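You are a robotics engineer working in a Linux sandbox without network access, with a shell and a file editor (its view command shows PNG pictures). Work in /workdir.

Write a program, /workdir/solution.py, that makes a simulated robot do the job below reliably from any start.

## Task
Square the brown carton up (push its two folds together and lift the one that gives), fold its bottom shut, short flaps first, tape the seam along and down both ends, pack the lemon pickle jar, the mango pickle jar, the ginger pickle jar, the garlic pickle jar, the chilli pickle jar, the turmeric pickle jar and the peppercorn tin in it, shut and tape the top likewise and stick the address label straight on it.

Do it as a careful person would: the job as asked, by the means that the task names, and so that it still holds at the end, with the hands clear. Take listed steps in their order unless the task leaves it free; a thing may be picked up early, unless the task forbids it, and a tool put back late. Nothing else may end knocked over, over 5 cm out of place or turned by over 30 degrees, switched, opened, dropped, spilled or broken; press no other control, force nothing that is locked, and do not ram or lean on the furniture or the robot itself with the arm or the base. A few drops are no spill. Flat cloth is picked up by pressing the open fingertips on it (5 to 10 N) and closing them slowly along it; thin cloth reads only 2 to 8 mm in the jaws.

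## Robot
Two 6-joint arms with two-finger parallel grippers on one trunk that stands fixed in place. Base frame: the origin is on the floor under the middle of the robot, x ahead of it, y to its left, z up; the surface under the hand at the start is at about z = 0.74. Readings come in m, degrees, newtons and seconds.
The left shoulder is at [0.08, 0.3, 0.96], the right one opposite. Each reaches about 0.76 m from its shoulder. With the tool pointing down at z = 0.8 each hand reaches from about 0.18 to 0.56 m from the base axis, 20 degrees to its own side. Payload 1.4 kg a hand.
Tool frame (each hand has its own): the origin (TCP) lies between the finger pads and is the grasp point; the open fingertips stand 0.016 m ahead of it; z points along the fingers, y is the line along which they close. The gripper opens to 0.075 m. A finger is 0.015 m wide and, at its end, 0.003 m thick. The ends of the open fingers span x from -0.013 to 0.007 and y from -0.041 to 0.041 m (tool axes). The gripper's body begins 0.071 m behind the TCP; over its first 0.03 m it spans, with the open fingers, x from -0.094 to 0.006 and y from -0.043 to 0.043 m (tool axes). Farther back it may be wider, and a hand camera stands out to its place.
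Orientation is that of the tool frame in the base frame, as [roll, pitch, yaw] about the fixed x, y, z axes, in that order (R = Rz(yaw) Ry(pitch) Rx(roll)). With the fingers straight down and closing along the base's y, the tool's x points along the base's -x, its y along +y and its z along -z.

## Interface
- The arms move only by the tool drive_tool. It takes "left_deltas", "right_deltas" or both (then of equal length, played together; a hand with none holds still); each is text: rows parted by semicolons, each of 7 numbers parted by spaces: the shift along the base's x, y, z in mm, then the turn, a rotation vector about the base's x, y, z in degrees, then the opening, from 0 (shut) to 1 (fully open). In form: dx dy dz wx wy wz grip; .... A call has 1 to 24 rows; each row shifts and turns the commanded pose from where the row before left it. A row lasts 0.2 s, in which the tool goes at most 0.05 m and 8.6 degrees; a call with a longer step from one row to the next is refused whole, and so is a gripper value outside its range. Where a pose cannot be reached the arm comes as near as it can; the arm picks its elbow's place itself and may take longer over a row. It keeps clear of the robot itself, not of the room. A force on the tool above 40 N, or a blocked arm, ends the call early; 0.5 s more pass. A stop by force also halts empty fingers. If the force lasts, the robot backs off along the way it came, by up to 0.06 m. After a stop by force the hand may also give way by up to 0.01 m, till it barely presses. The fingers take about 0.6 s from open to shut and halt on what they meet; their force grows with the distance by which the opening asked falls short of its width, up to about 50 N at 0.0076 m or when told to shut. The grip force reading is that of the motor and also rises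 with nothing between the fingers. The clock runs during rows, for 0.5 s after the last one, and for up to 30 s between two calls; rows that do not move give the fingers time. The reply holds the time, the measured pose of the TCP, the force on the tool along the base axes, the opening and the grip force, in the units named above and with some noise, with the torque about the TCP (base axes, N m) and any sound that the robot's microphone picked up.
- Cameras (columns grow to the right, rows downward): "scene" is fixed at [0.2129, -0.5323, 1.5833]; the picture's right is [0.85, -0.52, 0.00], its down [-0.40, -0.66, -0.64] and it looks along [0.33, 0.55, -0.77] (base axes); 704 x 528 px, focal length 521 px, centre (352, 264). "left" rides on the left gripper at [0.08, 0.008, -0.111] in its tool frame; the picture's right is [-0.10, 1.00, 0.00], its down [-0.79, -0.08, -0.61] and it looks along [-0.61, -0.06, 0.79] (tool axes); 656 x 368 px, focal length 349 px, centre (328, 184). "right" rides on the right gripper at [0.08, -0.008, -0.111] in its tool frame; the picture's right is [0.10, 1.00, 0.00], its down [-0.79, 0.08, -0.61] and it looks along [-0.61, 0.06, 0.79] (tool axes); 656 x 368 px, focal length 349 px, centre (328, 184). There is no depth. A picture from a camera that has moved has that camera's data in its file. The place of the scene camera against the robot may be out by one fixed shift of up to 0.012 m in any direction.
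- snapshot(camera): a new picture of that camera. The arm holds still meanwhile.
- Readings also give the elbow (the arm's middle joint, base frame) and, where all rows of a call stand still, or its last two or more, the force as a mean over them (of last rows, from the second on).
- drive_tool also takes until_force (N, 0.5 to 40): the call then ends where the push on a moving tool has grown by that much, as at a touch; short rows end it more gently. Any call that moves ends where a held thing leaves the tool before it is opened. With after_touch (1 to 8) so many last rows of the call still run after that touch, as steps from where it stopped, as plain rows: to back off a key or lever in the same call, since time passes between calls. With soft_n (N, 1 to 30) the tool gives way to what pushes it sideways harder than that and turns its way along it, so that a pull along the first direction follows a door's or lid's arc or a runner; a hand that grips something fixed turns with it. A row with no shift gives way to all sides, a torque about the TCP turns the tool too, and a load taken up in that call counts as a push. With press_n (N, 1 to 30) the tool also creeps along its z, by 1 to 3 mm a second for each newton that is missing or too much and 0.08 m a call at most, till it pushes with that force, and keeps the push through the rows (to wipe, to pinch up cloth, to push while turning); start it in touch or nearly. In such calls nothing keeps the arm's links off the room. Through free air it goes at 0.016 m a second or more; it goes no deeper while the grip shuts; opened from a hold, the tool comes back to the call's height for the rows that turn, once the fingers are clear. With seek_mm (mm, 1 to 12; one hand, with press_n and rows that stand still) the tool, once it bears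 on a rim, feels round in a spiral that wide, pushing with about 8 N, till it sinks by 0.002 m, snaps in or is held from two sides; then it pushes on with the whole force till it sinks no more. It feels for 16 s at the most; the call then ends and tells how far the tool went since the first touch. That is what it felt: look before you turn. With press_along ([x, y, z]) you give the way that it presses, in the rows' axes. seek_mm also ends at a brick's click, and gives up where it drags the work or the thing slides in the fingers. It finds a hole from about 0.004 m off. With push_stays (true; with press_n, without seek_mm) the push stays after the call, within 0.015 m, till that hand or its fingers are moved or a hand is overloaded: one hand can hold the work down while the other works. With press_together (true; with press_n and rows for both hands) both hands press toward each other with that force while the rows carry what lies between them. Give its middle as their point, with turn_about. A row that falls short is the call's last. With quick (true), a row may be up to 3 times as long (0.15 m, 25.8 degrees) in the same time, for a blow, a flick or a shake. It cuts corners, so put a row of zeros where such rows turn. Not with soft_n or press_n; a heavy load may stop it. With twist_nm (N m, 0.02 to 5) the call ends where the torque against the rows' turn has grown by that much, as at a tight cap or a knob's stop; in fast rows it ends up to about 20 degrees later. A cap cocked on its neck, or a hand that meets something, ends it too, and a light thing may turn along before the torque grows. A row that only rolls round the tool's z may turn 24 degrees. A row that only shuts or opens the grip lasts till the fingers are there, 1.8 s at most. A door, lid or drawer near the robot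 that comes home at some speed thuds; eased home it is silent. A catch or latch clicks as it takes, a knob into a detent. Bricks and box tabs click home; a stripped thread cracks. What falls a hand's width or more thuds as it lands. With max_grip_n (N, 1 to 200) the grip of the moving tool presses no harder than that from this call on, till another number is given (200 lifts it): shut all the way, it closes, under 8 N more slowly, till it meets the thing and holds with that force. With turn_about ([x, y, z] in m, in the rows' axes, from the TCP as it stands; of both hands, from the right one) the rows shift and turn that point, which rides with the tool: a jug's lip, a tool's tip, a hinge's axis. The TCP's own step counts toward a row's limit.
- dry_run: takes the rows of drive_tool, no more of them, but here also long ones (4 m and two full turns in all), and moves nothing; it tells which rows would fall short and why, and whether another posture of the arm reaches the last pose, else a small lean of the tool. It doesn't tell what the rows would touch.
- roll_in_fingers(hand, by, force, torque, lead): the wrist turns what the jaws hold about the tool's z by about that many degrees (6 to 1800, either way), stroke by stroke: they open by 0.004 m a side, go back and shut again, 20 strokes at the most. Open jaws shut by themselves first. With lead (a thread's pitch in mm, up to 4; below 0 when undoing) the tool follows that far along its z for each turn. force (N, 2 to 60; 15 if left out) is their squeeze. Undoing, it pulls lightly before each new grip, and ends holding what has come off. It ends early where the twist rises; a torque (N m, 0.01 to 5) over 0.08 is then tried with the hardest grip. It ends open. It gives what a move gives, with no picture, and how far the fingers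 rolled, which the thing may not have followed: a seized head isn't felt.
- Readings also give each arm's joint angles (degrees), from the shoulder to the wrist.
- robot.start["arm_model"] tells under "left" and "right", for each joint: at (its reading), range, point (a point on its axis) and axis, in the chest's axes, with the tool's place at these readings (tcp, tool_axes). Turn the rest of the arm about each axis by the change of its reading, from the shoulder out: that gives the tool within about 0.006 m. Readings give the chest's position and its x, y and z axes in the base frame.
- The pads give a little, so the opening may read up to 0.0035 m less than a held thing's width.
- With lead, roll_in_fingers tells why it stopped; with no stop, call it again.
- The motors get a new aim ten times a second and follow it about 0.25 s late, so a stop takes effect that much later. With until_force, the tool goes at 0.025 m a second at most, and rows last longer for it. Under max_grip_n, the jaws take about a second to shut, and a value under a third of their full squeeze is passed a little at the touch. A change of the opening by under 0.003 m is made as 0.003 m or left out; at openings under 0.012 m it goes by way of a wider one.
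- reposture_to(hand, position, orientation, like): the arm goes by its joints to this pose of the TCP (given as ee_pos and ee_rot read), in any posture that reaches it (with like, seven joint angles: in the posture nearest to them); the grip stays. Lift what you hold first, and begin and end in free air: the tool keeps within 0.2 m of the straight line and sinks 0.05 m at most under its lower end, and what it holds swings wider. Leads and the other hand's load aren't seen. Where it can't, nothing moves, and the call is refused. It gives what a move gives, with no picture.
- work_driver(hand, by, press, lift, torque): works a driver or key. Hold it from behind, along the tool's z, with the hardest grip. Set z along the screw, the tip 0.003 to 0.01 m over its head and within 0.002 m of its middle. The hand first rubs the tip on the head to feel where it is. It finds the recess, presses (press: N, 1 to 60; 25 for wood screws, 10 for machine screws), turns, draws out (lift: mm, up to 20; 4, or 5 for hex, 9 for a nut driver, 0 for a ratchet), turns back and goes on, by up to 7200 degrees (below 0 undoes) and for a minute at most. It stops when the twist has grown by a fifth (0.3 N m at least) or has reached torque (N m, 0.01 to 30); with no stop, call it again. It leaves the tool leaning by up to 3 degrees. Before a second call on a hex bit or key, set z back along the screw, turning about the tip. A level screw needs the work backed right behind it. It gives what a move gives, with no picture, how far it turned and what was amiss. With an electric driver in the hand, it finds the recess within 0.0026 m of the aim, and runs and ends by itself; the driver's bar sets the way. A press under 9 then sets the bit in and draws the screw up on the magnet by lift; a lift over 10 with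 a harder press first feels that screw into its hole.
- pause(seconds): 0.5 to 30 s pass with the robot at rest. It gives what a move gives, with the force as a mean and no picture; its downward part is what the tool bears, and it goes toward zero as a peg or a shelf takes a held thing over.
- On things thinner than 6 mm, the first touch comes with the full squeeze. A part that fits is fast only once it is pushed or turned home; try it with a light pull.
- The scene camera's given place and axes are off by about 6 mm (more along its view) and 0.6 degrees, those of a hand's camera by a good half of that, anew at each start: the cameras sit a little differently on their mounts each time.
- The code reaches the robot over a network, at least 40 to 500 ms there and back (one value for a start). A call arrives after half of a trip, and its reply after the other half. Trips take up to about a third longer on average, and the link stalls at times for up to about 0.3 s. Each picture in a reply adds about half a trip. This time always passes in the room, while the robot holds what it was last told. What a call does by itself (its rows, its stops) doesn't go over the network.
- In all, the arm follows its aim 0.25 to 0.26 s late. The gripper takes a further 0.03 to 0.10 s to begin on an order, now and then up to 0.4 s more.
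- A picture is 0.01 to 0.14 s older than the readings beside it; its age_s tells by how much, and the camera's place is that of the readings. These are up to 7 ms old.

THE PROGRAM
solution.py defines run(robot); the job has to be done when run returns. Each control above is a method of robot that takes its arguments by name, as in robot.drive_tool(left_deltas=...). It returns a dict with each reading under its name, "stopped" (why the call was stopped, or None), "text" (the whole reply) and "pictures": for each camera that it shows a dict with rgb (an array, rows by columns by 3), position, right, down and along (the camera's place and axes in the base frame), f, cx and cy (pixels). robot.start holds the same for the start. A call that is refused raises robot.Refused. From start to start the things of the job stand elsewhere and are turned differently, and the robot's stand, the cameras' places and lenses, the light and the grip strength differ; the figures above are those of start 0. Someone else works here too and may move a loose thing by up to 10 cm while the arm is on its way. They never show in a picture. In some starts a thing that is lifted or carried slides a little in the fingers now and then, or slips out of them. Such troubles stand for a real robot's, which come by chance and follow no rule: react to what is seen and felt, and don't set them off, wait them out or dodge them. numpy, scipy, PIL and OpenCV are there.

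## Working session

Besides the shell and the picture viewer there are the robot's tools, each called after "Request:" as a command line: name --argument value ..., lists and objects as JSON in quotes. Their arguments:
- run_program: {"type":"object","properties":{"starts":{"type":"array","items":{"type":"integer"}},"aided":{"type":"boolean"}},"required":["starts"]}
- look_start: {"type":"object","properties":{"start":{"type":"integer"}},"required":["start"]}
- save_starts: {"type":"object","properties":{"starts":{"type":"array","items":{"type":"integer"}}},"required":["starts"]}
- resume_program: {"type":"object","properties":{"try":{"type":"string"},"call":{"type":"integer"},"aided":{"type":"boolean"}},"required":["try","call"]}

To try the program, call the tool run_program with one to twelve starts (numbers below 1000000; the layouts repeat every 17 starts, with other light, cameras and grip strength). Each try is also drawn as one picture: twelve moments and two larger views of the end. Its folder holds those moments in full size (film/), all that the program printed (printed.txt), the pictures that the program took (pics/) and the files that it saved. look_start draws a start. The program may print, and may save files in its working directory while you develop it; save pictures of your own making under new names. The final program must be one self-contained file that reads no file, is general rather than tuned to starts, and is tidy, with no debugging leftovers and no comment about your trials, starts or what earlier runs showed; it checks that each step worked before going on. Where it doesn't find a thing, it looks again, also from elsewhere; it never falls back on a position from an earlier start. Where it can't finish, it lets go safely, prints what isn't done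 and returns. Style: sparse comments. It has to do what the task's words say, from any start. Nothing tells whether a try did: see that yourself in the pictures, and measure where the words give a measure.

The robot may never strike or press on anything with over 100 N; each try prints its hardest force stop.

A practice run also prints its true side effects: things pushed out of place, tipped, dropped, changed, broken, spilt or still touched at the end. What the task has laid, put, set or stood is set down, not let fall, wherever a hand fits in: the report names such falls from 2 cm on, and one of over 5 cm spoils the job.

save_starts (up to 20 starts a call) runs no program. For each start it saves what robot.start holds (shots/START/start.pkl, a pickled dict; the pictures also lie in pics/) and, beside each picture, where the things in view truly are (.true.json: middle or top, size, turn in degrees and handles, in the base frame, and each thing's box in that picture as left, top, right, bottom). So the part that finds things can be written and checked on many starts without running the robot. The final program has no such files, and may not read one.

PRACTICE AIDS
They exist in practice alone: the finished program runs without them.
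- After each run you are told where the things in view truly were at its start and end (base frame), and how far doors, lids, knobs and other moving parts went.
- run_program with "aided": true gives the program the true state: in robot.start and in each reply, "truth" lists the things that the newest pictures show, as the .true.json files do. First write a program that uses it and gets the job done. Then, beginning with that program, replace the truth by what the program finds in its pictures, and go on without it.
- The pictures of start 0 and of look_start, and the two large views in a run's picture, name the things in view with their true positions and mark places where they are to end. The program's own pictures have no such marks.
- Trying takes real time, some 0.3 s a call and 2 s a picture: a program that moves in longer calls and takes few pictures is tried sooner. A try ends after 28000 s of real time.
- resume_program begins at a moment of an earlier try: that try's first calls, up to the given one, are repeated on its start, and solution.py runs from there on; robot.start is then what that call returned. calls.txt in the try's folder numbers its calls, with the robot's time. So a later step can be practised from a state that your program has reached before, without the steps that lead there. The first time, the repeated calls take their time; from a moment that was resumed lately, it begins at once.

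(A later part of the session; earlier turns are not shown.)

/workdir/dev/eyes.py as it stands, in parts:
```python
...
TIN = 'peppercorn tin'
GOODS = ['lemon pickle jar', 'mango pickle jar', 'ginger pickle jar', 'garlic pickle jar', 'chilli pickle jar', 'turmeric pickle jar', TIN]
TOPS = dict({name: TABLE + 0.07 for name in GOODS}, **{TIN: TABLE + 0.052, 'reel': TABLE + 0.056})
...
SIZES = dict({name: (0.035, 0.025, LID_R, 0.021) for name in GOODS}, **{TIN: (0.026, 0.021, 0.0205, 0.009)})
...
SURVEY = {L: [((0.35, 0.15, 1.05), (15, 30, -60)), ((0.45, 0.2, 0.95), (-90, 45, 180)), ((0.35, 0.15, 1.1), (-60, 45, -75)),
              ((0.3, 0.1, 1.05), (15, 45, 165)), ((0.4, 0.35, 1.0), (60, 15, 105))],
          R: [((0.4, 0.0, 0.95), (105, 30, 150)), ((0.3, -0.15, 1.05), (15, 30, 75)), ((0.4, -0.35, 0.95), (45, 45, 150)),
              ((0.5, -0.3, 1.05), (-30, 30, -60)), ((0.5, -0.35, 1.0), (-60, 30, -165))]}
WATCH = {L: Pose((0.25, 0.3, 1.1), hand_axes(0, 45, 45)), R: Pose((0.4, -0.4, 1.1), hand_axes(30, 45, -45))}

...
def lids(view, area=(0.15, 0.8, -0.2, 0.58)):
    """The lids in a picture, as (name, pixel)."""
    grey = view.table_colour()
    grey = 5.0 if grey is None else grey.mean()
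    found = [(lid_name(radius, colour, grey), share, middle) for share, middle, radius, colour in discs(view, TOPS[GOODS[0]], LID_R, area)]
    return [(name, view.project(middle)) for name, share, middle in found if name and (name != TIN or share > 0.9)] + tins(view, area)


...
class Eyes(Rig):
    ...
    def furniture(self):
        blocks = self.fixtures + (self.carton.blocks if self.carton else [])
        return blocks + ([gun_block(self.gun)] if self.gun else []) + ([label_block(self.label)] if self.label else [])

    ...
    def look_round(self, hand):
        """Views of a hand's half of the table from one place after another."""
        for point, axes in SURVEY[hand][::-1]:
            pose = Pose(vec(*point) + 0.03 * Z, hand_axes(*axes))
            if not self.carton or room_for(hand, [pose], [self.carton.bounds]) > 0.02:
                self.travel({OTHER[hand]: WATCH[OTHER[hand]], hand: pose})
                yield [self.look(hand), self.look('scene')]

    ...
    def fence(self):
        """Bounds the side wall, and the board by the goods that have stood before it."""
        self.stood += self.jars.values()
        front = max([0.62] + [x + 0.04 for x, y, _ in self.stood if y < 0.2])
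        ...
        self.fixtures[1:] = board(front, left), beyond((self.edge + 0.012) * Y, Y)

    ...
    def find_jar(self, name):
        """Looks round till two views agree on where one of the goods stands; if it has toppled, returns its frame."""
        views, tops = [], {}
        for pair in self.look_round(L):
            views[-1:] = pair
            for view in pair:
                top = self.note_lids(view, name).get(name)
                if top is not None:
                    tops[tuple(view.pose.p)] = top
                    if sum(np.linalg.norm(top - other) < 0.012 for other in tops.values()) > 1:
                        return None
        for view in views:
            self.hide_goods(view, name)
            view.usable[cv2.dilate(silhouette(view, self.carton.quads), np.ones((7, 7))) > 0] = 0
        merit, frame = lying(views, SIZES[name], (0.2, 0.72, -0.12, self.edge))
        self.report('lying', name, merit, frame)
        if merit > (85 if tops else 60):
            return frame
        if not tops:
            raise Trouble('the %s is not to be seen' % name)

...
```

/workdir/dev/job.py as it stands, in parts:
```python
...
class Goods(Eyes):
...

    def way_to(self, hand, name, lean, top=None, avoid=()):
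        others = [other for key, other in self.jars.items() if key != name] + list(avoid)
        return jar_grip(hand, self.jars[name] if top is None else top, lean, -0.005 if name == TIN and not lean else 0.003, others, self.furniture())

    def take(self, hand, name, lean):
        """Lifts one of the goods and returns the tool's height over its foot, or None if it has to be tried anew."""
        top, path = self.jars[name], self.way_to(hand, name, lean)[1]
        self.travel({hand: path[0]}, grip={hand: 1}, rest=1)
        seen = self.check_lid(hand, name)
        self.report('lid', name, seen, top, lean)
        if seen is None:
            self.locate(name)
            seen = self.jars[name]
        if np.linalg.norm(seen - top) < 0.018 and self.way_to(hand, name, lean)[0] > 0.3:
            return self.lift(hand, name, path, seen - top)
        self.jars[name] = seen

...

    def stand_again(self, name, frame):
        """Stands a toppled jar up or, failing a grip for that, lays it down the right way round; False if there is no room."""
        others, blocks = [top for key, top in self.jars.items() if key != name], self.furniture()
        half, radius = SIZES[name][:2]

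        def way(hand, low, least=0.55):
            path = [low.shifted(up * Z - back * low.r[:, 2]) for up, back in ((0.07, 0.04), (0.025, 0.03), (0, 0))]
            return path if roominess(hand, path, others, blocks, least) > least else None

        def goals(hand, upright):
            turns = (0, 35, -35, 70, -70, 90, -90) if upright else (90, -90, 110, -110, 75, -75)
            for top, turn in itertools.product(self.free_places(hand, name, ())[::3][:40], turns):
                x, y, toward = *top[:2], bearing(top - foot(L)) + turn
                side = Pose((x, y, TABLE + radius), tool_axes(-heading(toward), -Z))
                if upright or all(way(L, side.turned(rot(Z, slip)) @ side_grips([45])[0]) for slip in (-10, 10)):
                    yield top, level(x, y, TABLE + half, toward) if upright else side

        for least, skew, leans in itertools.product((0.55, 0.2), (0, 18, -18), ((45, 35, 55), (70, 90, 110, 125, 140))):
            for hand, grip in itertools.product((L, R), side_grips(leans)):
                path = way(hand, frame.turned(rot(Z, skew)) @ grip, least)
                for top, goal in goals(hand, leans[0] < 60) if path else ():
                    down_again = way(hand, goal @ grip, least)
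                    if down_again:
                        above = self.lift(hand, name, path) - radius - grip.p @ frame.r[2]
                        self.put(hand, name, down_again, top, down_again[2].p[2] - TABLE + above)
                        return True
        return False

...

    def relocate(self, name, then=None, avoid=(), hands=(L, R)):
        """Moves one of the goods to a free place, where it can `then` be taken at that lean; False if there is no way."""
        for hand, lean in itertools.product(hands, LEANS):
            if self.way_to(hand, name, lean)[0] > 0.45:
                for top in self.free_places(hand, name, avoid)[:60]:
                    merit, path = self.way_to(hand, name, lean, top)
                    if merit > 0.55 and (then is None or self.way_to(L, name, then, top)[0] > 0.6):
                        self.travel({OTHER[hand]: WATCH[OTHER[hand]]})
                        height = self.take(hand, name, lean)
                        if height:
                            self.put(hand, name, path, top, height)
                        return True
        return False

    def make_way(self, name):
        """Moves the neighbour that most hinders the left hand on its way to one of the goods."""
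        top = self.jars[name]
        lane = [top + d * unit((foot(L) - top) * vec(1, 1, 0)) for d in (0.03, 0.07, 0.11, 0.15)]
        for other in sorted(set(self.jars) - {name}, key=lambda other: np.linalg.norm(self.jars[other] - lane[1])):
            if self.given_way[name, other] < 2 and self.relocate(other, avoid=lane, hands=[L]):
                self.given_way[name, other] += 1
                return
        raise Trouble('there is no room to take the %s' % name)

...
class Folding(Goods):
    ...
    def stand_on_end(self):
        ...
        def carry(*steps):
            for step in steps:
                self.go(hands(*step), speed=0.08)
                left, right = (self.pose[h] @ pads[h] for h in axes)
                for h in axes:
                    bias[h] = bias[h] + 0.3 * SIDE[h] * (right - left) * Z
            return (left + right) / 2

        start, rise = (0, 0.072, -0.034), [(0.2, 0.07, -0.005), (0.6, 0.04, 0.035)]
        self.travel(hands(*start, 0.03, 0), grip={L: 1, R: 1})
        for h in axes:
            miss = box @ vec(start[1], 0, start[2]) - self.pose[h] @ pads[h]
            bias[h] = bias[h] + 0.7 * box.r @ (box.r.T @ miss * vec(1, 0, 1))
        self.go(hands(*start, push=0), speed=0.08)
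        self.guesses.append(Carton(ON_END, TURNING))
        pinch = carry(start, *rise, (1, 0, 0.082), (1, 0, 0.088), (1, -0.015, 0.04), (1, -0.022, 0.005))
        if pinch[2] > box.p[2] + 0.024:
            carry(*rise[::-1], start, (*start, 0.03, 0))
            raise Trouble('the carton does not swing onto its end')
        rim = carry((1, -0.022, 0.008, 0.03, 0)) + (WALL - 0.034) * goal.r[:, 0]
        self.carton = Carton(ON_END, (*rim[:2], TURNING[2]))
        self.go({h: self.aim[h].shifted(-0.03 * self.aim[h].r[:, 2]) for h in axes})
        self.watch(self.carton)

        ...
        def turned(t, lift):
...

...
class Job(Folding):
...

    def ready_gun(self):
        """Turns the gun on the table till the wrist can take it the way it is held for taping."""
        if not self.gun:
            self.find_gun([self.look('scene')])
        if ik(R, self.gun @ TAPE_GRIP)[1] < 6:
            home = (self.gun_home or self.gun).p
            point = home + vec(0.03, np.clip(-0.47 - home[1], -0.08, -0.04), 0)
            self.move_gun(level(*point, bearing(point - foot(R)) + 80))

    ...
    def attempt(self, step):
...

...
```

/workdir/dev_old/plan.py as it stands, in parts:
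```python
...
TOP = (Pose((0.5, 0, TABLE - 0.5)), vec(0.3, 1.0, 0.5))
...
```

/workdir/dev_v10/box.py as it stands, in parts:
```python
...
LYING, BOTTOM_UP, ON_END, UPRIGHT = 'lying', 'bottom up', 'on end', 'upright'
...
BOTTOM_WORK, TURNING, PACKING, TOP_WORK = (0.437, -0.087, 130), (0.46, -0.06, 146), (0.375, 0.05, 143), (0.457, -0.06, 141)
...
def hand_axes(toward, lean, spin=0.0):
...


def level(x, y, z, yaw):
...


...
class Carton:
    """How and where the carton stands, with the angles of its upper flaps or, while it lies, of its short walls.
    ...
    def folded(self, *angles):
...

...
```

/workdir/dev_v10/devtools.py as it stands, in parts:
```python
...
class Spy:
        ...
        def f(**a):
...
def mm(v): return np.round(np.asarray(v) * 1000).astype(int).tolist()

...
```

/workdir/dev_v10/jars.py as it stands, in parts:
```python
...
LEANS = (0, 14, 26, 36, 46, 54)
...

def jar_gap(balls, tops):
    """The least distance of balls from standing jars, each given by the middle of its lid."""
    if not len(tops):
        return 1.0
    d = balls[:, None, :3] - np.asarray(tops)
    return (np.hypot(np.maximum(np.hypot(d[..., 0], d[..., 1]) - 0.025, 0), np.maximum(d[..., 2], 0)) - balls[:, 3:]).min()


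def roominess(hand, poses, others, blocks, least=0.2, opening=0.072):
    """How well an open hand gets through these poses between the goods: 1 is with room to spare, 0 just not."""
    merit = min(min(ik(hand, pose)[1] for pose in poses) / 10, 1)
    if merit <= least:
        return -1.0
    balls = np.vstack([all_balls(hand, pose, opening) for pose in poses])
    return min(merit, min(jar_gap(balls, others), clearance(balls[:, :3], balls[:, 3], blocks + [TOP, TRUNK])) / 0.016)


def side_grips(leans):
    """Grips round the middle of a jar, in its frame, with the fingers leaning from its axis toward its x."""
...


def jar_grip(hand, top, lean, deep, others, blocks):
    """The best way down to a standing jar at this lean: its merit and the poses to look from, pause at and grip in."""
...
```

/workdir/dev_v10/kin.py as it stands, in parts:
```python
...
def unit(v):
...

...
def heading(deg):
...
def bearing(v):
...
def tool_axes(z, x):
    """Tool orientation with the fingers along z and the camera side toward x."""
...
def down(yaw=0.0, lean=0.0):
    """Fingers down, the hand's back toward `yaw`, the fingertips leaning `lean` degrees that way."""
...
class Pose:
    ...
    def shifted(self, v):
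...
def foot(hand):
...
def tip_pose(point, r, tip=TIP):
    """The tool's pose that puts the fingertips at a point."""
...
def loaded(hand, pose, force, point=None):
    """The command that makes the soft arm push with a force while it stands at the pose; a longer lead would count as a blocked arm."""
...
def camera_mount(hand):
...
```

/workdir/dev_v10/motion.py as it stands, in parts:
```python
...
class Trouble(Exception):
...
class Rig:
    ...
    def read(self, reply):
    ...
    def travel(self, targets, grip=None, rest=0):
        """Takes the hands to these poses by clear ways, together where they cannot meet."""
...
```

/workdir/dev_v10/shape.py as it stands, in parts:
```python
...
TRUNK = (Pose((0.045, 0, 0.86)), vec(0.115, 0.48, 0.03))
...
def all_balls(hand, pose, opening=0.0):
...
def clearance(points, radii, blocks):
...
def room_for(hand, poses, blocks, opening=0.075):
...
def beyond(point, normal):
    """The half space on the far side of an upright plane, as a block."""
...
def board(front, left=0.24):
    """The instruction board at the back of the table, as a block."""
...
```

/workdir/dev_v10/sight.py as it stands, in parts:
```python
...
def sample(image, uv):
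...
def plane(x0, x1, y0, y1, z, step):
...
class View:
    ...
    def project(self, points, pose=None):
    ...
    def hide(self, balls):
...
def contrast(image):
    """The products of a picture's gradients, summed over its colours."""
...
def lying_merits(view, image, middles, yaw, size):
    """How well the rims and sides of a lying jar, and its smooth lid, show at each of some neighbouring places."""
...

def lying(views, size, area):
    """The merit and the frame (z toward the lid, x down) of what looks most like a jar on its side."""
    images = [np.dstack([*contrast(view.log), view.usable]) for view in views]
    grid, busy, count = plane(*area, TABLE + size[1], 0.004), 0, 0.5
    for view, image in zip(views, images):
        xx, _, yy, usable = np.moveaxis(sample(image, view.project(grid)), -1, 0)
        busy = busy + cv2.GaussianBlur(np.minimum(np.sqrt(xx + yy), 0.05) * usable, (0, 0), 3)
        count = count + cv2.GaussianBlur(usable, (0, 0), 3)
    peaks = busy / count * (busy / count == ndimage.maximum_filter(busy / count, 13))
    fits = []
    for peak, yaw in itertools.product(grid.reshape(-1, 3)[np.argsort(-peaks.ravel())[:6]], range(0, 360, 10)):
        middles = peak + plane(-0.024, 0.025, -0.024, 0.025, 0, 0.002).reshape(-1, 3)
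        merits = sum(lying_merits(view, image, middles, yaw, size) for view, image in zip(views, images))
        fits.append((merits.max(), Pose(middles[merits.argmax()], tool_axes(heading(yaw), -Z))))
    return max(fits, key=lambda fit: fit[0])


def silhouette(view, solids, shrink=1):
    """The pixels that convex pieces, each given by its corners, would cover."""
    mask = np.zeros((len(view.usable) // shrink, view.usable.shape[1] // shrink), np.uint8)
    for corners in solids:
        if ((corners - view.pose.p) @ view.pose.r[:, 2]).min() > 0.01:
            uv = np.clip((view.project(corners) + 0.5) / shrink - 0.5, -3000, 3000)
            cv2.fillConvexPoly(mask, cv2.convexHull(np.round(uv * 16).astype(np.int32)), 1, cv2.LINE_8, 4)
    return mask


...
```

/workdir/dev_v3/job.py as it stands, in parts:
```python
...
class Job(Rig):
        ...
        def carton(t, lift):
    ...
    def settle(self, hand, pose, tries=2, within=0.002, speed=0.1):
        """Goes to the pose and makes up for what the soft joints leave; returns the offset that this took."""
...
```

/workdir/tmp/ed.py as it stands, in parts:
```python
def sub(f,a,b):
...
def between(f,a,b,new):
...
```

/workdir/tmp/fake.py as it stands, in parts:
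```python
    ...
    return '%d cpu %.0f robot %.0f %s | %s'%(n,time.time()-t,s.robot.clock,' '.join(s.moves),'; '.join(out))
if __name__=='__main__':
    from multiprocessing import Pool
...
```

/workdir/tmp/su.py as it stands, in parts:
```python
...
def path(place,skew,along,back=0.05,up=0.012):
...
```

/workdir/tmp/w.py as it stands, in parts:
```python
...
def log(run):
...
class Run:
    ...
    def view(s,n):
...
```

```bash
cd /workdir/tmp; python - <<'EOF'
from ed import *
sub('job.py','bias[h] + 0.3 * SIDE[h]','bias[h] + 0.2 * SIDE[h]')
sub('job.py','(1, 0, 0.082), (1, 0, 0.088)','(1, 0, 0.084), (1, 0, 0.094)')
EOF
sed -n 20,86p ../dev/sight.py; cat > ov.py <<'EOF'
from w import *
r=Run('106_start54'); v=r.view(343); print(v.usable.shape, v.usable.mean())
mask=v.usable.copy(); G=plane(0.28,0.70,0.12,0.55,TABLE+.025,0.03).reshape(-1,3); blocks=[TRUNK,board(0.6),beyond(0.44*Y,Y),(Pose((0.5,0,TABLE)),vec(.4,1,.19))]
def seen(pose):
    v.pose=pose@camera_mount(L); uv=v.project(G); d=v.pose.p-G; n=np.linalg.norm(d,axis=1)
    return (sample(mask,uv)>.99)*((G-v.pose.p)@v.pose.r[:,2]>0)*np.clip((d[:,2]/n-.55)/.35,0,1)*np.minimum(1,.36/n)
C=[]
for p in itertools.product((.3,.35,.4,.45,.5),(.2,.25,.3,.35),(.97,1.02,1.07)):
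    for ax in itertools.product(range(-90,91,30),(15,30,45),range(-180,180,30)):
        pose=Pose(p,hand_axes(*ax))
        if ik(L,pose)[1]>12:
            s=seen(pose)
            if s.mean()>.3 and room_for(L,[pose],blocks)>.025: C.append((p,ax,s,v.pose.p))
print(len(C)); have=sum(seen(Pose(vec(*p)+.03*Z,hand_axes(*a))) for p,a in SURVEY[L]); print(np.round(have.reshape(14,-1),1))
for k in range(3):
    p,ax,s,eye=max(C,key=lambda c:np.log(have+c[2]+.1).sum()); have=have+s; print(p,ax,s.mean(),eye,have.min())
    C=[c for c in C if np.linalg.norm(c[3]-eye)>.08]
print(np.round(have.reshape(14,-1),1))
EOF
python ov.py
```

```text
    return np.clip((value - low) / (high - low), 0, 1)


class View:
    """A picture, the place it was taken from, and which of its pixels the arms leave free."""

    def __init__(self, name, shot, read=None, joints=None):
        self.name, self.q, self.f, self.centre = name, joints, shot['f'], vec(shot['cx'], shot['cy']) - 0.5
        axes = Rotation.from_matrix(np.column_stack([shot['right'], shot['down'], shot['along']])).as_matrix()
        self.pose = self.given = Pose(shot['position'], axes)
        self.log = np.log(cv2.GaussianBlur(shot['rgb'].astype(np.float32), (0, 0), 0.8) + 12)
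        self.usable = np.ones(self.log.shape[:2], np.float32)
        if joints is not None:
            self.mount = camera_mount(name)
            self.foot = self.given @ (fk(name, read, AS_READ) @ self.mount).inv()

    def correct(self, arm, lens):
        """Puts the camera where it truly was, given the errors of its arm and of its own seat."""
        pose = self.given if self.q is None else self.foot @ fk(self.name, self.q, arm) @ self.mount
        self.pose = pose @ Pose(lens[:3], rexp(lens[3:]))

    def project(self, points, pose=None):
        pose = pose or self.pose
        c = (np.asarray(points, float) - pose.p) @ pose.r
        return self.centre + self.f * c[..., :2] / np.maximum(c[..., 2:], 1e-3)

    def on_plane(self, uv, z):
        ray = self.pose.r @ np.r_[(uv - self.centre) / self.f, 1]
        return self.pose.p + ray * (z - self.pose.p[2]) / ray[2]

    def miss(self, uv, point):
        """How far a pixel's ray passes by a point."""
        return np.linalg.norm(np.cross(unit(self.on_plane(uv, TABLE) - self.pose.p), point - self.pose.p))

    def hide_fingers(self, opening):
        mask = np.zeros(self.usable.shape, np.uint8)
        profile = ((0.001, 0.008, 0.002), (0.015, 0.014, 0.004), (0.03, 0.023, 0.009), (0.045, 0.035, 0.017), (0.06, 0.052, 0.023), (0.08, 0.08, 0.026))
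        for side in (-1, 1):
            rings = [[(x, side * (opening / 2 + y), 0.018 - back) for x in (0.007, -reach) for y in (0, rib)] for back, reach, rib in profile]
            for a, b in zip(rings, rings[1:]):
                cv2.fillConvexPoly(mask, cv2.convexHull(self.project(a + b, self.mount).astype(np.int32)), 1)
        mask[int(0.84 * len(mask)):] = 1
        self.usable[cv2.dilate(mask, np.ones((9, 9), np.uint8)) > 0] = 0

    def hide(self, balls):
        for ball in balls:
            way = (ball[:3] - self.pose.p) @ self.pose.r
            if way[2] > 0.5 * np.linalg.norm(way) > ball[3]:
                size = self.f * (ball[3] + 0.006) * np.linalg.norm(way) / way[2] ** 2
                cv2.circle(self.usable, tuple(int(v) for v in self.project(ball[:3])), int(size), 0, -1)

    def table_colour(self):
        uv = self.project(plane(0.28, 0.7, -0.5, 0.45, TABLE, 0.01))
        seen = sample(self.log, uv)[sample(self.usable, uv) > 0.99]
        grey = seen[(np.ptp(seen, axis=1) < 0.25) & (seen.mean(1) > 4.2)]
        return np.median(grey, 0) if len(grey) > 40 else None

    def balance(self, cast):
        self.log = self.log - (cast - cast.mean()).astype(np.float32)
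        self.red, self.yellow = self.log[..., 0] - self.log[..., 1], self.log[..., 1] - self.log[..., 2]
        self.tan = ramp(np.minimum(self.red, self.yellow), 0.07, 0.19)
        self.crimson = ramp(self.red - self.yellow, 0.1, 0.5)
        self.blue = cv2.morphologyEx(ramp(-self.red - self.yellow, 0.2, 0.6), cv2.MORPH_CLOSE, np.ones((7, 7)))
        self.warm = np.maximum(self.tan, self.crimson)
        self.dark = ramp(float(cast.mean()) - self.log.max(2), 0.45, 0.85)


(368, 656) 0.736906
517
[[1.4 2.4 2.5 2.6 2.6 3.4 3.2 1.3 1.2 1.  0.9 0.7 0.6 0.2 0.1]
 [1.5 2.4 2.5 2.6 2.6 3.4 3.3 2.2 1.1 1.  0.9 0.7 0.6 0.2 0.1]
 [1.5 2.4 2.5 2.6 3.5 3.4 2.3 2.2 1.1 1.  0.8 0.7 0.6 0.5 0.1]
 [2.3 2.4 2.5 2.6 3.4 3.4 2.3 2.1 2.  0.9 0.8 0.7 0.6 0.5 0.1]
 [2.3 2.4 2.5 1.6 2.4 2.3 2.2 2.1 2.  1.8 0.8 0.7 0.5 0.5 0.4]
 [2.3 2.4 2.2 2.3 2.3 2.2 2.1 2.  1.9 1.8 1.6 0.6 0.5 0.1 0.1]
 [2.9 2.  2.1 2.2 2.9 2.1 2.  1.9 1.8 1.7 1.6 0.2 0.2 0.1 0.1]
 [2.8 2.9 2.  2.6 2.6 2.5 1.9 1.8 1.7 1.2 1.1 1.1 0.1 0.1 0.1]
 [2.2 2.2 2.2 1.7 1.6 1.5 1.4 1.2 1.1 1.1 1.  1.  0.9 0.1 0.1]
 [2.  2.  2.  2.5 1.4 0.9 1.5 1.5 1.  1.  0.9 0.9 0.8 0.7 0. ]
 [1.9 1.9 1.9 1.8 1.7 1.7 1.3 1.3 0.9 0.8 0.8 0.7 0.7 0.6 0.5]
 [1.6 1.2 1.3 1.6 1.6 1.5 1.1 1.1 1.  0.7 0.7 0.6 0.6 0.5 0.5]
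 [1.  1.1 1.4 1.4 1.4 1.3 0.9 0.9 0.9 0.8 0.5 0.5 0.4 0.4 0.4]
 [0.9 0.9 1.2 1.2 1.2 1.5 0.8 0.7 0.7 0.7 0.6 0.4 0.4 0.3 0.3]]
(0.5, 0.3, 1.02) (60, 45, -180) 0.4904969825657974 [0.496 0.278 1.155] 0.32307565387577697
(0.45, 0.3, 1.07) (60, 45, 150) 0.4759600182369044 [0.408 0.294 1.2  ] 0.7265371623066501
(0.35, 0.35, 1.02) (60, 45, -180) 0.4809320184586096 [0.346 0.328 1.155] 0.7265371623066501
[[1.4 2.4 2.5 2.6 3.4 4.1 4.  2.8 2.6 2.4 3.1 2.9 2.7 2.1 1.9]
 [1.5 2.4 2.5 2.6 3.4 4.2 4.1 3.9 2.7 2.5 3.2 3.  2.8 2.2 1.9]
 [1.5 2.4 2.5 3.4 4.3 4.2 3.1 3.9 2.8 2.6 3.3 3.1 2.8 2.6 2. ]
 [2.3 2.4 2.5 3.4 4.2 4.2 3.1 3.8 3.7 2.6 2.4 3.1 2.9 2.6 2.1]
 [2.3 2.4 2.5 2.5 4.1 4.  3.9 3.8 4.6 4.4 3.3 3.1 2.9 2.7 2.3]
 [2.3 2.4 3.1 3.2 3.2 3.9 3.8 3.7 4.5 4.3 4.2 3.1 2.9 2.3 2.1]
 [2.9 2.  3.  3.  3.7 3.  3.7 3.6 4.4 4.2 4.1 2.7 2.5 2.3 2. ]
 [2.8 3.6 2.7 3.5 3.4 3.4 2.7 3.5 3.4 3.7 3.6 3.5 2.5 2.2 1.9]
 [2.8 2.8 2.9 2.5 2.5 2.4 2.3 2.  2.8 3.6 3.5 3.3 3.1 2.1 1.3]
 [2.5 3.5 3.6 4.1 3.1 2.5 3.2 3.2 2.7 3.4 3.3 3.1 2.9 2.6 1.2]
 [2.3 3.3 3.3 3.3 3.3 3.3 2.9 3.6 3.2 3.1 3.  2.9 2.6 1.9 1.7]
 [2.5 2.1 2.6 3.  3.  3.  3.3 3.3 3.3 2.9 2.8 2.6 1.9 1.7 0.9]
 [1.8 1.9 2.3 2.7 3.4 3.4 3.  3.  2.9 2.8 2.4 1.8 1.6 0.9 0.8]
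 [1.6 2.2 2.6 2.6 3.  3.4 2.7 2.6 2.6 2.5 2.3 1.6 1.5 0.8 0.7]]
```

```bash
cd /workdir/tmp; python - <<'EOF'
from ed import *
sub('eyes.py','''WATCH = {L:''','''ROUND = {L: [((0.35, 0.35, 0.99), (60, 45, 180)), ((0.45, 0.3, 1.04), (60, 45, 150)), ((0.5, 0.3, 0.99), (60, 45, 180))] + SURVEY[L][::-1],
         R: SURVEY[R][::-1]}
WATCH = {L:''')
sub('eyes.py','for point, axes in SURVEY[hand][::-1]:','for point, axes in ROUND[hand]:')
sub('eyes.py','(0.2, 0.72, -0.12, self.edge))','(0.2, 0.72, -0.12, self.edge), self.fixtures[1])')
between('sight.py','def lying(views, size, area):','def silhouette','''def lying(views, size, area, doubtful):
    """The merit and the frame (z toward the lid, x down) of what looks most like a jar on its side; it counts less deep in a doubtful block."""
    def depth(points):
        return np.maximum(-clearance(points[..., None, :], np.zeros(1), [doubtful]), 0)

    images = [np.dstack([*contrast(view.log), view.usable]) for view in views]
    grid, busy, count = plane(*area, TABLE + size[1], 0.004), 0, 0.5
    for view, image in zip(views, images):
        xx, _, yy, usable = np.moveaxis(sample(image, view.project(grid)), -1, 0)
        busy = busy + cv2.GaussianBlur(np.minimum(np.sqrt(xx + yy), 0.05) * usable, (0, 0), 3)
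        count = count + cv2.GaussianBlur(usable, (0, 0), 3)
    busy = busy / count
    peaks = busy * (busy == ndimage.maximum_filter(busy, 13)) * np.exp(-depth(grid) / 0.1)
    fits = []
    for peak, yaw in itertools.product(grid.reshape(-1, 3)[np.argsort(-peaks.ravel())[:8]], range(0, 360, 10)):
        middles = peak + plane(-0.024, 0.025, -0.024, 0.025, 0, 0.002).reshape(-1, 3)
        merits = sum(lying_merits(view, image, middles, yaw, size) for view, image in zip(views, images))
        middle = middles[merits.argmax()]
        fits.append((merits.max() - 1000 * depth(middle), Pose(middle, tool_axes(heading(yaw), -Z))))
    return max(fits, key=lambda fit: fit[0])


''')
EOF
head -5 ../dev/sight.py; cat > ly.py <<'EOF'
from w import *
r=Run('106_start54'); notes=open('/workdir/runs/106_start54/notes.txt').read()
for n in [int(x) for x in re.findall(r'#(\d+) lying',notes)][:9]:
    ns=[k for k in sorted(r.snaps) if n-15<k<=n]; ns=[k for k in ns if r.snaps[k][1]==L]+[n]; vs=[r.view(k) for k in ns]; T={}
    for v in vs: T.update(v.truth)
    for v in vs:
        v.hide([(*(vec(*t['centre'][:2],TOPS[k])-Z*low),.028) for k,t in T.items() if k in GOODS and t['tilt']<20 for low in (.012,.045)])
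        v.usable[cv2.dilate(silhouette(v, Carton(UPRIGHT,(.371,.048,140)).quads), np.ones((7, 7))) > 0] = 0
    for front in (.69,):
        t0=time.time(); m,f=lying(vs,SIZES[GOODS[0]],(.2,.72,-.12,.55),board(front)); print(n,len(vs),round(m),mm(f.p[:2]),mm(T[GOODS[0]]['centre'][:2]),round(time.time()-t0,1), [(round(m),mm(f.p[:2])) for m,f in [lying(vs,SIZES[GOODS[0]],(.2,.72,-.12,.12),board(front))]])
EOF
sed -i '1,4s/^from kin import \*/from shape import */' ../dev/sight.py; head -3 ../dev/sight.py; python ly.py
```

```text
from motion import *
from shape import *
from scipy import ndimage


from motion import *
from shape import *
from scipy import ndimage
344 6 105 [530, 454] [524, 450] 12.8 [(49, [740, -112])]
364 6 73 [516, 434] [513, 433] 11.9 [(50, [740, -112])]
394 6 79 [502, 428] [499, 427] 12.8 [(51, [740, -112])]
414 6 71 [500, 418] [496, 417] 13.9 [(51, [740, -112])]
444 6 80 [528, 362] [527, 362] 10.6 [(47, [740, -112])]
464 6 64 [484, 496] [507, 350] 11.7 [(48, [740, -112])]
494 6 62 [520, 532] [507, 350] 10.1 [(51, [740, -112])]
524 6 105 [510, 350] [508, 347] 9.0 [(47, [740, -112])]
544 6 96 [492, 334] [490, 333] 8.7 [(48, [740, -112])]
```

```bash
cd /workdir/tmp; python - <<'EOF'
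from ed import *
sub('sight.py','points[..., None, :], np.zeros(1), [doubtful]','points[..., None, :] + 0.06 * Z, np.zeros(1), [doubtful]')
EOF
cat > mc2.py <<'EOF'
import sys; from fake import *
class Mc(Sim):
    """a jar slips and topples"""
    def __init__(s,start,seed):
        super().__init__(start); s.rng=np.random.default_rng(seed*100+start); s.k=0; s.when=int(s.rng.integers(0,7)); s.log=''; s.foot=s.rng.uniform(.63,.75); s.lie={}; s.looks=0; s.rel=None
    def lift(s,hand,name,path,shift=0*X):
        s.robot.obj[hand]=.045; top=s.jars[name]
        if name in s.lie: s.rel=path[2].inv()@s.lie.pop(name); s.moves.append(hand[0].upper()+'!'); return super().lift(hand,name,path,shift)
        height=super().lift(hand,name,path,shift); s.k+=1; s.rel=None
        if s.k-1==s.when:
            s.foot=max([s.foot]+[t[0]+.04 for t in list(s.jars.values())+[top] if t[1]<.2])
            for _ in range(500):
                p=top+s.rng.uniform(.02,.1)*heading(s.rng.uniform(0,360)); ax=heading(s.rng.uniform(0,360)); ends=np.array([p+d*ax for d in (-.015,0,.015)])
                if min([np.linalg.norm((ends-t)[:,:2],axis=1).min() for t in s.jars.values()]+[1])>.053 and .29<p[0]<(s.foot-.03 if p[1]<.26 else .7) and p[1]<s.edge-.03 and clearance((p*vec(1,1,0)+(TABLE+.005)*Z)[None],np.zeros(1),[s.carton.bounds])>.035: break
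            s.lie[name]=Pose((*p[:2],TABLE+SIZES[name][1]),tool_axes(ax,-Z)); s.robot.obj[hand]=0
            s.log='%s %s lid %.0f'%(name[:3],np.round(p[:2],3),bearing(ax)); s.moves.append('*')
            raise Trouble('slip')
        return height
    def put(s,hand,name,path,top,height):
        if s.rel:
            f=path[2]@s.rel; s.rel=None
            if f.r[2,2]<.5: s.lie[name]=f; s.moves.append('laid')
        super().put(hand,name,path,top,height)
    def rake(s,name,frame,*a):
        ok=super().rake(name,frame,*a)
        if ok:
            s.moves.append('rake'); f=frame.shifted(.022*unit((s.aim[L]@TIP-frame.p)*vec(1,1,0))); s.lie[name]=f
            if min([np.linalg.norm((np.array([f@(d*Z) for d in (-.015,0,.015)])-t)[:,:2],axis=1).min() for n,t in s.jars.items() if n!=name]+[1])<.046: s.moves.append('BUMP')
        return ok
    def find_jar(s,name): s.looks+=1; s.travel(WATCH); return s.lie.get(name)
    def check_lid(s,hand,name): return None if name in s.lie else s.jars[name]
    def survives(s,action):
        try: action(s); return True
        except Trouble as e:
            if str(e)!='slip': s.moves.append('[%s]'%str(e)[:28])
            return False
def go(a):
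    n,seed=a; s=Mc(n,seed); t=time.time(); out=[]
    for what,step in STEPS[:9]:
        if step.__name__ in ('ready_gun','tape'):
            if step.__name__=='tape': s.carton=s.carton.folded(90,90,90,90)
            continue
        if not s.attempt(lambda j: getattr(j,step.__name__)()): out.append('FAIL '+what); break
    return '%d/%d cpu %.0f looks %d %s %s | %s'%(n,seed,time.time()-t,s.looks,s.log,' '.join(s.moves),'; '.join(out))
if __name__=='__main__':
    from multiprocessing import Pool
    jobs=[tuple(map(int,a.split('/'))) for a in sys.argv[1:] if '/' in a] or [(n,seed) for seed in range(int(sys.argv[1]),int(sys.argv[2])) for n in range(17)]
    with Pool(2) as p:
        for r in p.imap(go,jobs): print(r,flush=True)
EOF
time OMP_NUM_THREADS=1 timeout 560 python mc2.py 0 2 > mc2a.txt; sed 's/\(lid -\?[0-9]*\).*\*/\1 */' mc2a.txt | cut -c1-210
```

```text
0/0 cpu 6 looks 2 gin [0.359 0.394] lid -97 * L! gi14 gi0 ga0 ch0 tu0 pe0 | 
1/0 cpu 4 looks 2 gin [0.416 0.168] lid 112 * L! [the carton does not swing on] [the carton does not swing on] [the carton does not swing on] [the carton does not swing on] [the carton does not swing on] | FAIL
2/0 cpu 4 looks 2 man [0.554 0.328] lid -144 * L! ma0 gi0 ga0 ch0 tu0 pe0 | 
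3/0 cpu 44 looks 7 gin [0.302 0.358] lid 34 * rake rake rake ga0 L! laid L! gi0 ga0 ch26 ch0 tu0 pe36 pe0 | 
4/0 cpu 93 looks 12 gin [0.431 0.353] lid 63 * ga0 pe0 pe0 ch0 ch0 tu0 tu0 ga0 [there is no room to take the] gi0 [there is no room to take the] gi0 [there is no room to take the] gi0 [there is no room to take 
5/0 cpu 4 looks 3 man [0.501 0.3  ] lid 19 * L! laid L! ma0 gi0 ga36 ga0 ch0 tu0 pe36 pe0 | 
6/0 cpu 4 looks 3 chi [0.483 0.257] lid 119 * L! laid L! [the carton does not swing on] [the carton does not swing on] [the carton does not swing on] [the carton does not swing on] [the carton does not swing on
7/0 cpu 54 looks 16 lem [0.355 0.262] lid -4 * rake ma0 ga0 ma0 ch0 ch0 tu0 tu0 ga0 pe0 [the lemon pickle jar cannot ] le35 pe0 gi0 gi0 [there is no room to take the] le35 [there is no room to take the] le35 [t
8/0 cpu 51 looks 19 man [0.506 0.116] lid -47 * ga0 ch0 rake rake rake rake rake rake pe0 pe0 [the mango pickle jar cannot ] ma0 ch14 ga0 tu0 tu0 gi0 gi0 [there is no room to take the] ma0 [there is no room to 
9/0 cpu 4 looks 2 gin [0.478 0.231] lid 175 * L! tu0 le0 Rpe36 pe14 le26 gi26 [the carton does not swing on] [the carton does not swing on] [the carton does not swing on] [the carton does not swing on] [the car
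10/0 cpu 4 looks 2 man [0.366 0.39 ] lid -175 * L! ma0 gi0 ga0 ch26 ch0 tu0 pe46 pe0 | 
11/0 cpu 4 looks 2 chi [ 0.605 -0.058] lid 99 * L! ga26 pe0 le0 [the carton does not swing on] [the carton does not swing on] [the carton does not swing on] [the carton does not swing on] [the carton does not s
12/0 cpu 4 looks 3 gin [0.516 0.297] lid 126 * L! laid L! [the carton does not swing on] [the carton does not swing on] [the carton does not swing on] [the carton does not swing on] [the carton does not swing o
13/0 cpu 5 looks 3 man [0.443 0.277] lid 1 * L! laid L! ma0 gi26 gi0 ga26 ga0 ch0 tu36 tu0 pe46 pe0 | 
14/0 cpu 4 looks 2 lem [0.491 0.205] lid -129 * L! gi0 tu26 [the carton does not swing on] [the carton does not swing on] [the carton does not swing on] [the carton does not swing on] [the carton does not swing
15/0 cpu 4 looks 2 gar [0.551 0.388] lid -154 * L! ga0 ch36 ch0 tu26 tu0 pe0 | 
16/0 cpu 4 looks 3 chi [0.53  0.305] lid -53 * L! laid L! [the carton does not swing on] [the carton does not swing on] [the carton does not swing on] [the carton does not swing on] [the carton does not swing o
0/1 cpu 4 looks 2 gin [0.403 0.421] lid -151 * L! gi0 ga0 ch0 tu0 pe0 | 
1/1 cpu 20 looks 6 lem [0.456 0.205] lid 20 * rake gi0 gi0 L! laid L! [the carton does not swing on] [the carton does not swing on] [the carton does not swing on] [the carton does not swing on] [the carton does
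2/1 cpu 4 looks 2 lem [0.361 0.093] lid -157 * L! le0 le35 ma0 gi0 ga0 ch0 tu0 pe0 | 
3/1 cpu 59 looks 17 lem [0.537 0.293] lid -51 * rake rake ma0 ga0 gi0 ma0 ga0 gi0 tu0 tu0 [the lemon pickle jar cannot ] le35 ch26 ch0 pe36 pe0 [there is no room to take the] le35 [there is no room to take the]
4/1 cpu 5 looks 2 man [0.468 0.24 ] lid 149 * L! ma0 gi0 ga0 ch0 tu0 pe0 | 
5/1 cpu 3 looks 3 lem [0.408 0.295] lid 143 * L! laid L! ma0 [the carton does not swing on] [the carton does not swing on] [the carton does not swing on] [the carton does not swing on] [the carton does not swin
6/1 cpu 4 looks 3 chi [0.486 0.327] lid -13 * L! laid L! [the carton does not swing on] [the carton does not swing on] [the carton does not swing on] [the carton does not swing on] [the carton does not swing on
7/1 cpu 5 looks 2 pep [ 0.551 -0.118] lid 177 * L! ch36 tu0 le0 ga0 ma0 [the carton does not swing on] [the carton does not swing on] [the carton does not swing on] [the carton does not swing on] [the carton do
8/1 cpu 4 looks 2 gin [0.566 0.109] lid 86 * L! ga0 ma0 ch0 le35 ma0 gi0 ga0 ch0 tu0 pe0 | 
9/1 cpu 5 looks 3 tur [0.51  0.333] lid -179 * rake L! le0 Rpe36 pe0 le26 [the carton does not swing on] [the carton does not swing on] [the carton does not swing on] [the carton does not swing on] [the carton 
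10/1 cpu 4 looks 2 lem [0.437 0.438] lid -107 * L! le35 ma0 gi0 ga0 ch26 ch0 tu0 pe46 pe0 | 
11/1 cpu 5 looks 3 lem [0.317 0.165] lid -11 * L! laid L! le35 ma0 gi0 ga0 ch46 ch0 tu36 tu0 pe0 | 
12/1 cpu 49 looks 12 gar [0.649 0.162] lid 28 * rake rake rake rake rake rake BUMP gi0 rake rake L! laid [the garlic pickle jar cannot] pe0 le0 le35 ma0 gi0 ga0 L! ga0 ch26 ch0 tu0 pe0 | 
13/1 cpu 5 looks 3 lem [0.338 0.228] lid 165 * L! laid L! gi0 le26 le35 ma36 ma0 gi0 ga26 ga0 ch0 tu36 tu0 pe46 pe0 | 
14/1 cpu 6 looks 4 lem [0.376 0.292] lid -175 * tu0 gi0 L! [the carton does not swing on] [the carton does not swing on] [the carton does not swing on] [the carton does not swing on] [the carton does not swing 
15/1 cpu 20 looks 4 man [0.421 0.328] lid 0 * pe0 L! laid L! ma0 gi0 ga0 ch36 ch0 tu26 tu0 pe0 | 
16/1 cpu 4 looks 2 chi [0.562 0.192] lid -177 * L! tu0 ch0 [the carton does not swing on] [the carton does not swing on] [the carton does not swing on] [the carton does not swing on] [the carton does not swing 
real	4m12.514s
user	8m18.529s
sys	0m0.207s
```

```bash
cd /workdir/tmp; cat > e3.py <<'EOF'
from ed import *
between('jars.py','def jar_gap(balls, tops):','def roominess','''def jar_gaps(balls, tops):
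    """The least distance of balls from each of some standing jars, given by the middles of their lids."""
    d = balls[:, None, :3] - np.reshape(tops, (-1, 3))
    return (np.hypot(np.maximum(np.hypot(d[..., 0], d[..., 1]) - 0.025, 0), np.maximum(d[..., 2], 0)) - balls[:, 3:]).min(0, initial=1)


def swept(hand, poses, opening=0.072):
    return np.vstack([all_balls(hand, pose, opening) for pose in poses])


''')
sub('jars.py','''    balls = np.vstack([all_balls(hand, pose, opening) for pose in poses])
    return min(merit, min(jar_gap(balls, others), clearance(balls[:, :3], balls[:, 3], blocks + [TOP, TRUNK])) / 0.016)''',
'''    balls = swept(hand, poses, opening)
    return min(merit, jar_gaps(balls, others).min(initial=clearance(balls[:, :3], balls[:, 3], blocks + [TOP, TRUNK])) / 0.016)''')
between('job.py','    def way_to(','    def take(','''    def others(self, name):
        return [top for key, top in self.jars.items() if key != name]

    def way_to(self, hand, name, lean, top=None):
        deep = -0.005 if name == TIN and not lean else 0.003
        return jar_grip(hand, self.jars[name] if top is None else top, lean, deep, self.others(name), self.furniture())

''')
between('job.py','    def stand_again(','    def relocate(','''    def in_the_way(self, name, balls):
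        return [key for key, gap in zip(self.jars, jar_gaps(balls, list(self.jars.values()))) if key != name and gap < 0.009]

    def ways_up(self, name, frame):
        """Ways to stand a toppled jar up, or to lay it down the right way round for that, each with its cost and the room it takes."""
        blocks, (half, radius) = self.furniture(), SIZES[name][:2]

        def way(hand, low):
            path = [low.shifted(up * Z - back * low.r[:, 2]) for up, back in ((0.07, 0.04), (0.025, 0.03), (0, 0))]
            merit = roominess(hand, path, [], blocks)
            return (path, swept(hand, path), 0.8 * (merit < 0.55)) if merit > 0.2 else None

        def goals(upright):
            turns = (0, 35, -35, 70, -70, 90, -90) if upright else (90, -90, 110, -110, 75, -75)
            for top, turn in itertools.product([self.jars[name], *self.free_places(name, reserved=False)[::4]], turns):
                x, y, toward = *top[:2], bearing(top - foot(L)) + turn
                side = Pose((x, y, TABLE + radius), tool_axes(-heading(toward), -Z))
                later = [] if upright else [way(L, side.turned(rot(Z, slip)) @ side_grips([45])[0]) for slip in (-10, 10)]
                if all(later):
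                    yield top, level(x, y, TABLE + half, toward) if upright else side, [[(x, y, side.p[2], 0.032)]] + [step[1] for step in later]

        for upright, leans in ((True, (45, 35, 55)), (False, (70, 90, 110, 125, 140))):
            picks = [(len(self.in_the_way(name, pick[1])) + pick[2] + 0.01 * abs(skew), hand, grip, pick)
                     for skew, hand, grip in itertools.product((0, 18, -18), (L, R), side_grips(leans))
                     for pick in [way(hand, frame.turned(rot(Z, skew)) @ grip)] if pick]
            places = list(goals(upright)) if picks else []
            for least, hand, grip, (path, balls, _) in sorted(picks, key=lambda pick: pick[0])[:8]:
                best, known = None, len(self.in_the_way(name, balls))
                for top, goal, more in places:
                    put = way(hand, goal @ grip)
                    if put:
                        room = np.vstack([balls, put[1], *more])
                        cost = least + put[2] + len(self.in_the_way(name, room)) - known
                        if best is None or cost < best[0] - 1.2 * (not upright):
                            best = cost + 1.2 * (not upright), room, (hand, path, put[0], top, radius + grip.p @ frame.r[2])
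                        if cost < least + 0.1:
                            break
                if best:
                    yield best

    def stand_again(self, name, frame):
        """Takes the next step toward standing a toppled jar up; False if there is no way."""
        for _, room, (hand, up, down_again, top, height) in sorted(self.ways_up(name, frame), key=lambda way: way[0]):
            if not self.in_the_way(name, room):
                above = self.lift(hand, name, up) - height
                self.put(hand, name, down_again, top, down_again[2].p[2] - TABLE + above)
                return True
            if any(self.relocate(other, avoid=room) for other in self.in_the_way(name, room)):
                return True
        return False

    def rake(self, name, frame):
        """Rolls a toppled jar a little toward the open table under the fingertips, or makes room for that; False if there is no way."""
        crest, way = frame.p + (SIZES[name][1] - 0.003) * Z, (vec(0.43, 0.3, 0) - frame.p) * vec(1, 1, 0)
        for yaw, lean in itertools.product((0, 25, -25, 45), LEANS) if np.linalg.norm(way) > 0.05 else ():
            axes = down(bearing(crest - foot(L)) + yaw, lean)
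            path = [tip_pose(crest + along * unit(way) + up * Z, axes) for along, up in ((-0.016, 0.04), (-0.016, 0), (0.025, 0), (0.025, 0.04))]
            if roominess(L, path, [], self.furniture(), opening=0.026) > 0.1:
                room = np.vstack([swept(L, path, 0.026), (*frame.p + 0.025 * unit(way), 0.026)])
                if self.in_the_way(name, room):
                    return any(self.relocate(other, avoid=room) for other in self.in_the_way(name, room))
                self.travel({L: path[0]}, grip={L: 0.35})
                bias = self.settle(L, path[0], 1)
                self.go({L: [loaded(L, pose.shifted(bias), -force * Z) for pose, force in zip(path[1:], (3, 3, 0))]}, speed=0.04)
                return True
        return False

    def locate(self, name):
        for _ in range(12):
            frame = self.find_jar(name)
            if frame is None:
                return
            self.jars[name] = vec(*frame.p[:2], TOPS[name])
            self.fence()
            if not self.stand_again(name, frame) and not self.rake(name, frame):
                self.make_way(name)
        del self.jars[name]
        raise Trouble('the %s cannot be stood up again' % name)

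    def free_places(self, name, avoid=NO_BALLS, reserved=True):
        """Where one of the goods may be set down, the handiest for the left hand first."""
        spots = plane(0.315, 0.63, -0.1, min(0.445, self.edge - 0.04), TOPS[name], 0.02).reshape(-1, 3)
        room = np.linalg.norm((spots[:, None] - list(self.jars.values()))[..., :2], axis=2).min(1)
        room = np.minimum(room, jar_gaps(avoid, spots) + 0.053)
        blocks = self.furniture() + reserved * self.reserved
        clear = clearance(spots[:, None] * vec(1, 1, 0) + (TABLE + 0.01) * Z, np.zeros(1), blocks) > 0.04
        reach = np.linalg.norm((spots - foot(L))[:, :2], axis=1)
        cost = 3 * np.maximum(reach - 0.46, 0) + np.maximum(0.085 - room, 0) + 0.2 * np.abs(spots[:, 1] - 0.4) - 0.2 * reach
        good = clear & (room > 0.066) & (reach < 0.62)
        return spots[good][np.argsort(cost[good])]

''')
sub('job.py','def relocate(self, name, then=None, avoid=(), hands=(L, R)):','def relocate(self, name, then=None, avoid=NO_BALLS, hands=(L, R)):')
sub('job.py','self.free_places(hand, name, avoid)[:60]','self.free_places(name, avoid, hand == L)[:60]')
sub('job.py','''        lane = [top + d * unit((foot(L) - top) * vec(1, 1, 0)) for d in (0.03, 0.07, 0.11, 0.15)]''','''        lane = np.array([(*top + d * unit((foot(L) - top) * vec(1, 1, 0)), 0.028) for d in (0.03, 0.07, 0.11, 0.15)])''')
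sub('job.py','self.jars[other] - lane[1])','self.jars[other] - lane[1, :3])')
EOF
python e3.py; grep -n "jar_gap\b\|jar_gap(" ../dev/*.py; python - <<'EOF'
import re
for f in ('mc.py','mc2.py'):
    s=open(f).read(); s=s.replace("        if step.__name__ in ('ready_gun','tape'):","        if step.__name__=='turn_over': s.carton=Carton(UPRIGHT,TURNING); s.guesses=[s.carton]; continue\n        if step.__name__ in ('ready_gun','tape'):"); open(f,'w').write(s)
s=open('mc2.py').read()
s=s.replace("""        ok=super().rake(name,frame,*a)
        if ok:""","""        k=len(s.moves); ok=super().rake(name,frame,*a)
        if ok and k==len(s.moves):"""); open('mc2.py','w').write(s)
EOF
time OMP_NUM_THREADS=1 timeout 560 python mc2.py 0 2 > mc2a.txt; sed 's/\(lid -\?[0-9]*\).*\*/\1 */' mc2a.txt | cut -c1-190
```

```text
0/0 cpu 7 looks 3 gin [0.359 0.394] lid -97 * gi46 tu0 L! gi0 ga0 ch0 tu0 pe0 | 
1/0 cpu 5 looks 2 gin [0.416 0.168] lid 112 * L! gi0 le35 ma0 gi0 ga0 ch0 tu26 tu0 pe0 | 
2/0 cpu 4 looks 2 man [0.554 0.328] lid -144 * ma0 L! ma0 gi0 ga0 ch0 tu0 pe0 | 
3/0 cpu 9 looks 4 gin [0.302 0.358] lid 34 * gi0 ga0 L! laid L! gi0 ga0 ch26 ch0 tu0 pe36 pe0 | 
4/0 cpu 8 looks 4 gin [0.431 0.353] lid 63 * gi0 tu0 L! laid L! gi0 ga0 ch0 tu0 pe0 | 
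5/0 cpu 7 looks 3 man [0.501 0.3  ] lid 19 * ma0 L! laid L! ma0 gi0 ga36 ga0 ch0 tu0 pe36 pe0 | 
6/0 cpu 4 looks 2 chi [0.483 0.257] lid 119 * L! ch0 le35 ma0 gi26 gi0 ga0 ch0 tu0 pe36 pe0 | 
7/0 cpu 13 looks 8 lem [0.355 0.262] lid -4 * le35 tu0 gi26 pe0 ma14 ma14 L! laid L! le35 ma0 gi26 gi0 ga0 ch0 tu0 pe0 | 
8/0 cpu 12 looks 10 man [0.506 0.116] lid -47 * ma0 ch0 rake rake tu0 pe0 gi0 ga0 L! laid L! ma0 gi0 ga0 ch0 tu0 pe0 | 
9/0 cpu 7 looks 2 gin [0.478 0.231] lid 175 * L! tu0 gi0 le0 Rpe36 pe14 gi26 le35 ma0 gi26 gi0 ga0 ch0 tu0 pe0 | 
10/0 cpu 6 looks 2 man [0.366 0.39 ] lid -175 * ma0 L! ga0 ma46 ma0 gi0 ga0 ch26 ch0 tu0 pe46 pe0 | 
11/0 cpu 6 looks 2 chi [ 0.605 -0.058] lid 99 * L! ga26 ch0 pe0 le0 le35 ma0 gi0 ga0 ch0 tu36 tu0 pe0 | 
12/0 cpu 6 looks 3 gin [0.516 0.297] lid 126 * L! laid L! gi0 le35 ma0 gi0 ga0 ch26 ch0 tu0 pe0 | 
13/0 cpu 7 looks 3 man [0.443 0.277] lid 1 * ma0 L! laid L! ma0 gi26 gi0 ga26 ga0 ch0 tu36 tu0 pe46 pe0 | 
14/0 cpu 5 looks 2 lem [0.491 0.205] lid -129 * L! gi0 tu0 le35 ma0 gi0 ga14 ga0 ch0 tu0 pe0 | 
15/0 cpu 6 looks 2 gar [0.551 0.388] lid -154 * ga0 L! ga0 ch36 ch0 tu26 tu0 pe0 | 
16/0 cpu 6 looks 3 chi [0.53  0.305] lid -53 * L! laid L! ch0 le35 ma36 ma0 gi36 gi0 ga0 ch0 tu0 pe0 | 
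0/1 cpu 6 looks 2 gin [0.403 0.421] lid -151 * gi46 L! pe0 ga0 tu0 pe0 tu0 ch0 ch0 ga0 [there is no room to take the] [there is no room to take the] [there is no room to take the] [there is 
1/1 cpu 6 looks 3 lem [0.456 0.205] lid 20 * L! laid L! le0 gi0 le35 ma0 gi0 ga0 ch0 tu26 tu0 pe0 | 
2/1 cpu 4 looks 2 lem [0.361 0.093] lid -157 * L! le0 le35 ma0 gi0 ga0 ch0 tu0 pe0 | 
3/1 cpu 11 looks 7 lem [0.537 0.293] lid -51 * le35 ga0 tu0 ma0 ga0 L! laid L! le35 ma0 gi0 ga0 ch26 ch0 tu0 pe36 pe0 | 
4/1 cpu 7 looks 3 man [0.468 0.24 ] lid 149 * ma0 pe0 L! ma0 gi0 ga0 ch0 tu0 pe0 | 
5/1 cpu 6 looks 2 lem [0.408 0.295] lid 143 * L! ma0 le35 ma0 gi0 ga36 ga0 ch0 tu0 pe36 pe0 | 
6/1 cpu 6 looks 4 chi [0.486 0.327] lid -13 * tu0 L! laid L! ch0 le35 ma0 gi26 gi0 ga0 ch0 tu0 pe36 pe0 | 
7/1 cpu 5 looks 2 pep [ 0.551 -0.118] lid 177 * L! ch36 tu0 le0 ga0 ma0 le35 ma0 gi0 ga0 ch0 tu0 pe36 pe0 | 
8/1 cpu 5 looks 2 gin [0.566 0.109] lid 86 * L! ga0 ma0 ch0 le35 ma0 gi0 ga0 ch0 tu0 pe0 | 
9/1 cpu 8 looks 4 tur [0.51  0.333] lid -179 * ga26 gi14 L! le0 Rpe36 pe0 le26 le35 ma0 gi14 gi0 ga26 ga0 ch0 tu0 pe0 | 
10/1 cpu 6 looks 3 lem [0.437 0.438] lid -107 * le35 gi0 L! le35 ma0 gi0 ga0 ch26 ch0 tu0 pe46 pe0 | 
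11/1 cpu 5 looks 2 lem [0.317 0.165] lid -11 * R! le0 le0 le35 ma0 gi0 ga0 ch46 ch0 tu36 tu0 pe0 | 
12/1 cpu 7 looks 4 gar [0.649 0.162] lid 28 * le0 L! laid L! pe0 ga0 gi0 le35 ma0 gi0 ga0 ch26 ch0 tu0 pe0 | 
13/1 cpu 6 looks 2 lem [0.338 0.228] lid 165 * L! le0 gi26 le35 ma36 ma0 gi26 gi0 ga26 ga0 ch0 tu36 tu0 pe46 pe0 | 
14/1 cpu 6 looks 4 lem [0.376 0.292] lid -175 * gi0 tu0 L! le0 le35 ma0 gi0 ga14 ga0 ch0 tu0 pe0 | 
15/1 cpu 8 looks 4 man [0.421 0.328] lid 0 * ma0 ga0 L! laid L! ma0 gi0 ga0 ch36 ch0 tu26 tu0 pe0 | 
16/1 cpu 5 looks 2 chi [0.562 0.192] lid -177 * L! ch0 tu0 ch0 le35 ma36 ma0 gi36 gi0 ga0 ch0 tu0 pe0 | 
real	1m53.344s
user	3m43.126s
sys	0m0.404s
```

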